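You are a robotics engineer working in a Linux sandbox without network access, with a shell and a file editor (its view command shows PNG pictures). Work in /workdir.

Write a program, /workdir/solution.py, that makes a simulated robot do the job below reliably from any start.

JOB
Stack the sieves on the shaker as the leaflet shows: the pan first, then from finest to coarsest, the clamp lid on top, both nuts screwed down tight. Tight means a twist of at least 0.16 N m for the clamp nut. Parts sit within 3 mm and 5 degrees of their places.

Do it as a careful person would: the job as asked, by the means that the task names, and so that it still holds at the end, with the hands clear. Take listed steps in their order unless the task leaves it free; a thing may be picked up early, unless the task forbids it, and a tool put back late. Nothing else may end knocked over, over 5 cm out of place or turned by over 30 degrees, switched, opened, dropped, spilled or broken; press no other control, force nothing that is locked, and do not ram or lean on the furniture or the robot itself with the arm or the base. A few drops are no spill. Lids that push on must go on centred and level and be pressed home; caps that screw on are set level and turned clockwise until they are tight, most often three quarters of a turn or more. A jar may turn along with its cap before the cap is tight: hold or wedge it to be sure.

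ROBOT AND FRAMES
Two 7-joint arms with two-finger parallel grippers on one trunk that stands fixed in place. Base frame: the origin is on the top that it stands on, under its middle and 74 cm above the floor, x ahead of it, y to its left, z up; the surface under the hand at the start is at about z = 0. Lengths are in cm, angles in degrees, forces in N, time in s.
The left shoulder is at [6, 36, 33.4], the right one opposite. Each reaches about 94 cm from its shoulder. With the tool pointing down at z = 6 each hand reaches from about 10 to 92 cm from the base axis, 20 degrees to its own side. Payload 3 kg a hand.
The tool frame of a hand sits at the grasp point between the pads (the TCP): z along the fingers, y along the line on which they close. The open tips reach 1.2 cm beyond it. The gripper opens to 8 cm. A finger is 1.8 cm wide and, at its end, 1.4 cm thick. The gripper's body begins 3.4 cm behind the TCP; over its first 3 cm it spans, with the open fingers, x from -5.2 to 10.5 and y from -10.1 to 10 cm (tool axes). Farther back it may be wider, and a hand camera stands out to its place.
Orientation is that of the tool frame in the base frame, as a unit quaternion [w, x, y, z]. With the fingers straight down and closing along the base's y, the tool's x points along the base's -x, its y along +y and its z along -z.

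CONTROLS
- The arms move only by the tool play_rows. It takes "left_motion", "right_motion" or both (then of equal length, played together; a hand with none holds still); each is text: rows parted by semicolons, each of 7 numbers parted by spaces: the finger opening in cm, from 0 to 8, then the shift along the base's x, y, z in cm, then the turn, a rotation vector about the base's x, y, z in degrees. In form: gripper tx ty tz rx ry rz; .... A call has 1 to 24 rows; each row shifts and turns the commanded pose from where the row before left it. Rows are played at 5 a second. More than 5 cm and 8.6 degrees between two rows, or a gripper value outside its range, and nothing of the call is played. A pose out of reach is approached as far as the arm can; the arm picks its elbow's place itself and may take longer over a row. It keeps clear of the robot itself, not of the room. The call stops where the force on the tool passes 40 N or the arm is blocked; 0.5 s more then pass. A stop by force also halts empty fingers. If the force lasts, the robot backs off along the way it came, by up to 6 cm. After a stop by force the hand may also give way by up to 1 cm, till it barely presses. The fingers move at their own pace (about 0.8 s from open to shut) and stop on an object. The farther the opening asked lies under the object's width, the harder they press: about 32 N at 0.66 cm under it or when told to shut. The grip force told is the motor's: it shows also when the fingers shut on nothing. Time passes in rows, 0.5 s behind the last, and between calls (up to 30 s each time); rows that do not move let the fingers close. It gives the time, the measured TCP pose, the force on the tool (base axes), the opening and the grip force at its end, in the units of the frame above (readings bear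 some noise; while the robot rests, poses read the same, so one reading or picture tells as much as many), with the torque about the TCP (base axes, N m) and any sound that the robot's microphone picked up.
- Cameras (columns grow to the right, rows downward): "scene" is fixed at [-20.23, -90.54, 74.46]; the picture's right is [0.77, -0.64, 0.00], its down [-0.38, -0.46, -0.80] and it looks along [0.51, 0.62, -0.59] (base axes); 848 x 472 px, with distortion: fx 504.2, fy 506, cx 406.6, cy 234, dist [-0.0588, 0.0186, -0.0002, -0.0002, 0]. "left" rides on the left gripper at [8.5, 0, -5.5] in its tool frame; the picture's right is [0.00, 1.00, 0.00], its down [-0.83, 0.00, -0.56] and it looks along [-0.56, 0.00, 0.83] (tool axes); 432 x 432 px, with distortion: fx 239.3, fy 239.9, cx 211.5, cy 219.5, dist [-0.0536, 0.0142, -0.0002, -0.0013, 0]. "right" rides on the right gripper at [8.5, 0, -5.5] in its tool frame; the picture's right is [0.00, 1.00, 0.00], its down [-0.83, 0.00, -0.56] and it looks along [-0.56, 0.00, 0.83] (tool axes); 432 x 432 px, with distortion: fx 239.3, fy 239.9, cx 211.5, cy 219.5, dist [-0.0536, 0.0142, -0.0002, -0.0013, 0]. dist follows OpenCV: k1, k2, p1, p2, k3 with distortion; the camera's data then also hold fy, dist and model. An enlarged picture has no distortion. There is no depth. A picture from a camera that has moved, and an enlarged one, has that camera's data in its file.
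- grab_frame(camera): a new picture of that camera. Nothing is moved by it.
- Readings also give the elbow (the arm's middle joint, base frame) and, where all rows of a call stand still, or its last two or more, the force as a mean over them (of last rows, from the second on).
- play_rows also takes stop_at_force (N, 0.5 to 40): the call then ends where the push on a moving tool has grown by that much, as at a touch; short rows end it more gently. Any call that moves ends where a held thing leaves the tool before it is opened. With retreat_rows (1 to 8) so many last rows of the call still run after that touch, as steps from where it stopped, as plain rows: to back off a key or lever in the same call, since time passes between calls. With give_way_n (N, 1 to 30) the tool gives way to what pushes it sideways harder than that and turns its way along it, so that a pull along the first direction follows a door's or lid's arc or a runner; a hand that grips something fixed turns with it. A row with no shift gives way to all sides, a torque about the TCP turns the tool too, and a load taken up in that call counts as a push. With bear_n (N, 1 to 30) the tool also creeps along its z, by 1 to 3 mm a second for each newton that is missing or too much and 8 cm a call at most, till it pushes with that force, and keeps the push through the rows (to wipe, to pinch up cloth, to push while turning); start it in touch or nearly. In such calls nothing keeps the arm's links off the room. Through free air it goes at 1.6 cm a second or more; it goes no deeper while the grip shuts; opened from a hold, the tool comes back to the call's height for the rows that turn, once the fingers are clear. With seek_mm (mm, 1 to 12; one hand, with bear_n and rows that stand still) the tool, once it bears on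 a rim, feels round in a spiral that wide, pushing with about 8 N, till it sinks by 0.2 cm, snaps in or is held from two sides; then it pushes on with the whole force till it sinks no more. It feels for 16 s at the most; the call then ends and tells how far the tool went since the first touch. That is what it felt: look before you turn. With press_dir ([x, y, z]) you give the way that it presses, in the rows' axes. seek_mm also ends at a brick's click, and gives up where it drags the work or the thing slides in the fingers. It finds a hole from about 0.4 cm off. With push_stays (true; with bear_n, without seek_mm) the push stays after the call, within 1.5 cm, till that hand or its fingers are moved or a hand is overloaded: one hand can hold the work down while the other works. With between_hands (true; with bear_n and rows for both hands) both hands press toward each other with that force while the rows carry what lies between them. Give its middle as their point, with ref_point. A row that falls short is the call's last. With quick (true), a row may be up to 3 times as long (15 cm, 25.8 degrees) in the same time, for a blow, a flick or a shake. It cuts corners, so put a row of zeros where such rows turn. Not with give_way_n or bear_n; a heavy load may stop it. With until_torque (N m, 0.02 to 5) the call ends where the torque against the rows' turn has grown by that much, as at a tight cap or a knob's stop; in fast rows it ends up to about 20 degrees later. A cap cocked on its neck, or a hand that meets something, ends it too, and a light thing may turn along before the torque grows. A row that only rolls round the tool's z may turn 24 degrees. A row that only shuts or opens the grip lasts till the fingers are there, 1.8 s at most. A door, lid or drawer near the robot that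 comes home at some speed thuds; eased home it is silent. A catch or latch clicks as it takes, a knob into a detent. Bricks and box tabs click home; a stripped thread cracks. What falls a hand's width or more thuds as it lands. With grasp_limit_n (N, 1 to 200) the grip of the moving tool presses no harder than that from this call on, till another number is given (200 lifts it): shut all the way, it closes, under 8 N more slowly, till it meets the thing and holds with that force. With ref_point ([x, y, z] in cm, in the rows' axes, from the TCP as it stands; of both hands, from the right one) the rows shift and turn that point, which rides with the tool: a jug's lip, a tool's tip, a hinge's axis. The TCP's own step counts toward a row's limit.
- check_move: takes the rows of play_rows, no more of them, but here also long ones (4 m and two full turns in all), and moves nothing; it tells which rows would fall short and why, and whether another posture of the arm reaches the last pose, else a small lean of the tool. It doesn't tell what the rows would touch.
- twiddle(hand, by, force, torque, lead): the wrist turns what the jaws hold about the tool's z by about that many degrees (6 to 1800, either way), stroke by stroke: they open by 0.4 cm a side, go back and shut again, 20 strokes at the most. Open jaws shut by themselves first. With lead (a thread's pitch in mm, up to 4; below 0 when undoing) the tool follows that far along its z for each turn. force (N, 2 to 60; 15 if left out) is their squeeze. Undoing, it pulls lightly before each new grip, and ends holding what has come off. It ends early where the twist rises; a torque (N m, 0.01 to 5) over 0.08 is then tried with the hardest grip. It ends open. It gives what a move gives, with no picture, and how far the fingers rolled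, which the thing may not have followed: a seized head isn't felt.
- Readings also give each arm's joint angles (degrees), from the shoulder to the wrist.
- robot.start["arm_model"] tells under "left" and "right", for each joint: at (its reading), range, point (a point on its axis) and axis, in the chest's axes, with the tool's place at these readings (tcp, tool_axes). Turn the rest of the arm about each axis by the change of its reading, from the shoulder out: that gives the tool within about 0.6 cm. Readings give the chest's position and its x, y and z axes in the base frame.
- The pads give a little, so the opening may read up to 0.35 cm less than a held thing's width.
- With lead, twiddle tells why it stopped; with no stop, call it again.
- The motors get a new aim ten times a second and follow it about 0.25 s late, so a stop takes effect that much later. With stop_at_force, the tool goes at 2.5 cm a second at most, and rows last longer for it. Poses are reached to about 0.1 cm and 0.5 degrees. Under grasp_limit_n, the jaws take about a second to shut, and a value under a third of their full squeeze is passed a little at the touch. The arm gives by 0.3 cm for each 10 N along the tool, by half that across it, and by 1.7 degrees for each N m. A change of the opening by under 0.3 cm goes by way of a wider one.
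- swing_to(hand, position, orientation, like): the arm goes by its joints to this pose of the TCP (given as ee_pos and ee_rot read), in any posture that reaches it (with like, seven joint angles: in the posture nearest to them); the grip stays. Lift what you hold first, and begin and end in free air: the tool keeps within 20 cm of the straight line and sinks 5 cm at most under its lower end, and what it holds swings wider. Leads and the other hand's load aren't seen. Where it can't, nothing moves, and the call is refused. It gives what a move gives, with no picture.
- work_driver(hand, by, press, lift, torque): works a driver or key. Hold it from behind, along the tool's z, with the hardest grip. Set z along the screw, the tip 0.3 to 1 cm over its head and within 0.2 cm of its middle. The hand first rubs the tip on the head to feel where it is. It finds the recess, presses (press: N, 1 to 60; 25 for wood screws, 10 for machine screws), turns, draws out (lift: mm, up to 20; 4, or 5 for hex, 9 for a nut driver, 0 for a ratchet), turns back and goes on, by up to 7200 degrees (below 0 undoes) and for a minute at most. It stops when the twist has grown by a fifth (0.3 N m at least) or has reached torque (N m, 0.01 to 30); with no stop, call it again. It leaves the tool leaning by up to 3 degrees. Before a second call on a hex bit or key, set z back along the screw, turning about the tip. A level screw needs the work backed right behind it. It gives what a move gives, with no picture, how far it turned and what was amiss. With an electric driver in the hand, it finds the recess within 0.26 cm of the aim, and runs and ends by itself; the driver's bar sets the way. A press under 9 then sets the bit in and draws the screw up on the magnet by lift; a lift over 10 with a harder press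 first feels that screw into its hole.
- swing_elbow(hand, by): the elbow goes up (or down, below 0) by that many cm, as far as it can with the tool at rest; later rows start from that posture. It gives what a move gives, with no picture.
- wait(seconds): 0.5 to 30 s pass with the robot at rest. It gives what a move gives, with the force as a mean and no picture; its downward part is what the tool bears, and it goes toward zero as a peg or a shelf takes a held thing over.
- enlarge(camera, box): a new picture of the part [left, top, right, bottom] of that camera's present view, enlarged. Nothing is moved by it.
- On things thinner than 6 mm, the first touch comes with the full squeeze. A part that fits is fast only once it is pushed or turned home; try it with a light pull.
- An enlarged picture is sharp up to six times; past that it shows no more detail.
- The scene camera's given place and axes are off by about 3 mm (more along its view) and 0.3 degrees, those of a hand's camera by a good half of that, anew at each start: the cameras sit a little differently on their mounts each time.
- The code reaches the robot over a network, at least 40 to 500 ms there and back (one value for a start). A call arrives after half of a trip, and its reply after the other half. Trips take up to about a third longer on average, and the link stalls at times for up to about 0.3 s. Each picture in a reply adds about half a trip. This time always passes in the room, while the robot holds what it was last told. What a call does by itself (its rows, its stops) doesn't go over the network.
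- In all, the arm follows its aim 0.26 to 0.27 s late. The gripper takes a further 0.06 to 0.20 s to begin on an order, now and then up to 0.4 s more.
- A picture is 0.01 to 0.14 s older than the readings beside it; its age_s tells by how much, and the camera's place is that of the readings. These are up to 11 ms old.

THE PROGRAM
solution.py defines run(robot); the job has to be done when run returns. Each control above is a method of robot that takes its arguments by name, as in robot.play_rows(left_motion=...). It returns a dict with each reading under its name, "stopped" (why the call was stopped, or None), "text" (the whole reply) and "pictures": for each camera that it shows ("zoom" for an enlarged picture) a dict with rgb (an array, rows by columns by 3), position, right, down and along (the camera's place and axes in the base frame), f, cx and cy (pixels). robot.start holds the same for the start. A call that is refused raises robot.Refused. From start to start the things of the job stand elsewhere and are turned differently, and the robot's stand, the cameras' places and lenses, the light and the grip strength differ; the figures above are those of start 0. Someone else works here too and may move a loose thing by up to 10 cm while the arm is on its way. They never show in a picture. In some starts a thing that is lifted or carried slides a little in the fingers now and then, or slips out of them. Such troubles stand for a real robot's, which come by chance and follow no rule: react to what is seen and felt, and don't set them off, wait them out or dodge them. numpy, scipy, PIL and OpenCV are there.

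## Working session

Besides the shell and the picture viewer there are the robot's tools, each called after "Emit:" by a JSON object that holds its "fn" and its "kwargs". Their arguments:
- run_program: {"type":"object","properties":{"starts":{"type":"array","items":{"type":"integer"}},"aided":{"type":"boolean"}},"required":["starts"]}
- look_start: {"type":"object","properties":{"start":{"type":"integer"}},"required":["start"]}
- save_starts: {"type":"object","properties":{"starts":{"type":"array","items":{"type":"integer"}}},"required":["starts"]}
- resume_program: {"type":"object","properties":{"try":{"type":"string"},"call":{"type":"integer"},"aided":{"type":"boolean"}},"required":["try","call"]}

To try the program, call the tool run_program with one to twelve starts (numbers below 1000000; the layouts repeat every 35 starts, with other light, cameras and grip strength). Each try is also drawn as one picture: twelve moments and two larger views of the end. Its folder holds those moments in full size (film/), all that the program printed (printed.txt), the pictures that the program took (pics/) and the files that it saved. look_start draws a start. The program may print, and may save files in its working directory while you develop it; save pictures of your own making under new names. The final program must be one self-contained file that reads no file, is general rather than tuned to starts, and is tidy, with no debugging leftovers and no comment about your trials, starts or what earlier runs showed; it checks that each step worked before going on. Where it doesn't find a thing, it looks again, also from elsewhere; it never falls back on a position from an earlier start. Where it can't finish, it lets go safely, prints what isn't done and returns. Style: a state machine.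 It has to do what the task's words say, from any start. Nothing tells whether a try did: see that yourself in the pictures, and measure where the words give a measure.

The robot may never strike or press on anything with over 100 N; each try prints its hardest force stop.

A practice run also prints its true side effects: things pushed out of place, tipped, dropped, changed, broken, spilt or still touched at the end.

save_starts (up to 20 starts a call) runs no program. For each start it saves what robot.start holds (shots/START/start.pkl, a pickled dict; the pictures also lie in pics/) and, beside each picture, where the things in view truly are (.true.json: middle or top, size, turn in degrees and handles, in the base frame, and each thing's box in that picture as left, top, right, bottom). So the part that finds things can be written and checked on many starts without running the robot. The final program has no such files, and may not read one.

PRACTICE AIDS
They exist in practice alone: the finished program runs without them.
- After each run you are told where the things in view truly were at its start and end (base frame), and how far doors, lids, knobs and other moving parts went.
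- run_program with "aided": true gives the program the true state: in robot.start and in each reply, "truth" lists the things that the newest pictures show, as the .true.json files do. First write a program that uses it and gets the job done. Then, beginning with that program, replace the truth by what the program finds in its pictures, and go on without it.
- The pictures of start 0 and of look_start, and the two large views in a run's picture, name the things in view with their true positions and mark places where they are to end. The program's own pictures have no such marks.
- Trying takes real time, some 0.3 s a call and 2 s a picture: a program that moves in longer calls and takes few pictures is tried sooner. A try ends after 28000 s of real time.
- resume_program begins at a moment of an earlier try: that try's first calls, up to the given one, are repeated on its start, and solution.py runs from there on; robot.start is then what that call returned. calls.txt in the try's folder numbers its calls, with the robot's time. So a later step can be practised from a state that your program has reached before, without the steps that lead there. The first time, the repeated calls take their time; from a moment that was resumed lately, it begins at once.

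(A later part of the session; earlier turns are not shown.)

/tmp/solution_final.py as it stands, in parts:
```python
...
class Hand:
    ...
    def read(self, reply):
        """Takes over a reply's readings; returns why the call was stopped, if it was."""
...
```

View /workdir/v.png

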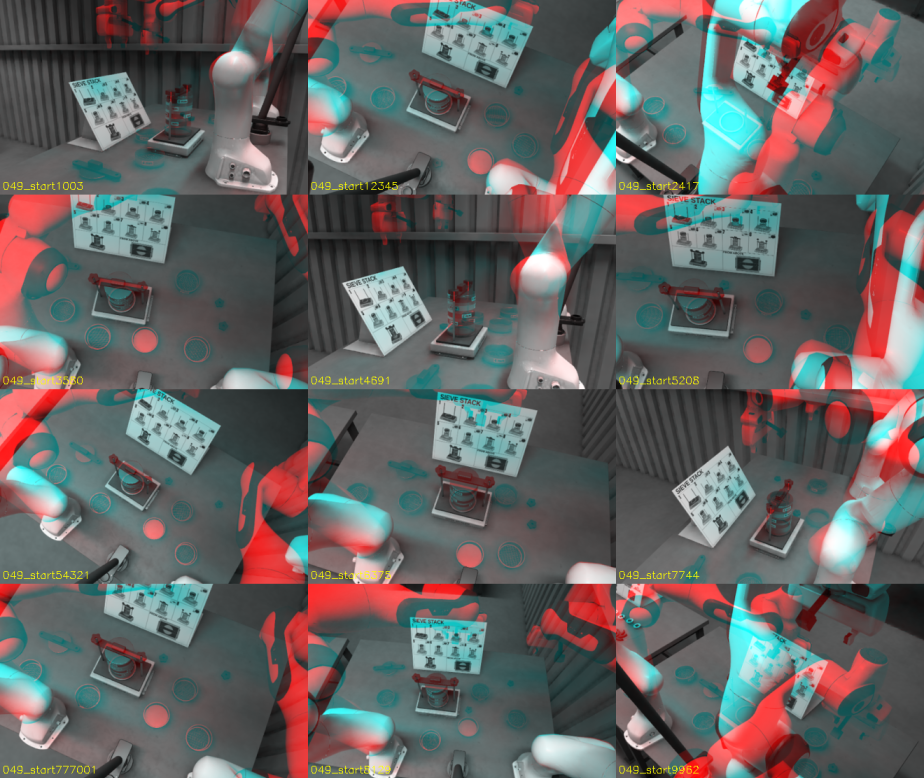

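View /workdir/v2.png

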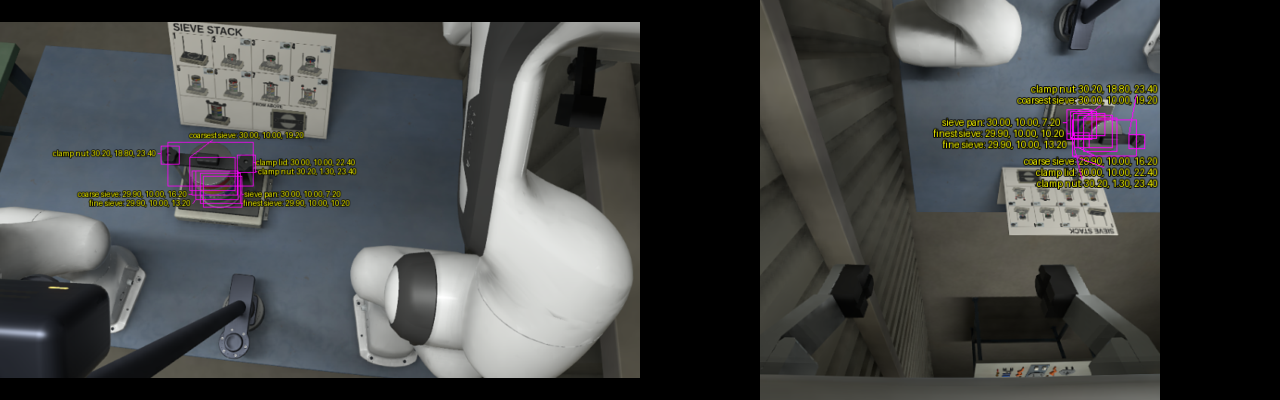

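```bash
cd /workdir && md5sum solution.py /tmp/solution_final.py && python3 -c "import ast;ast.parse(open('solution.py').read());print('parses')" && wc -l solution.py
```

```text
3651faaf848c65a46c53facd970789cc  solution.py
3651faaf848c65a46c53facd970789cc  /tmp/solution_final.py
parses
1556 solution.py
```

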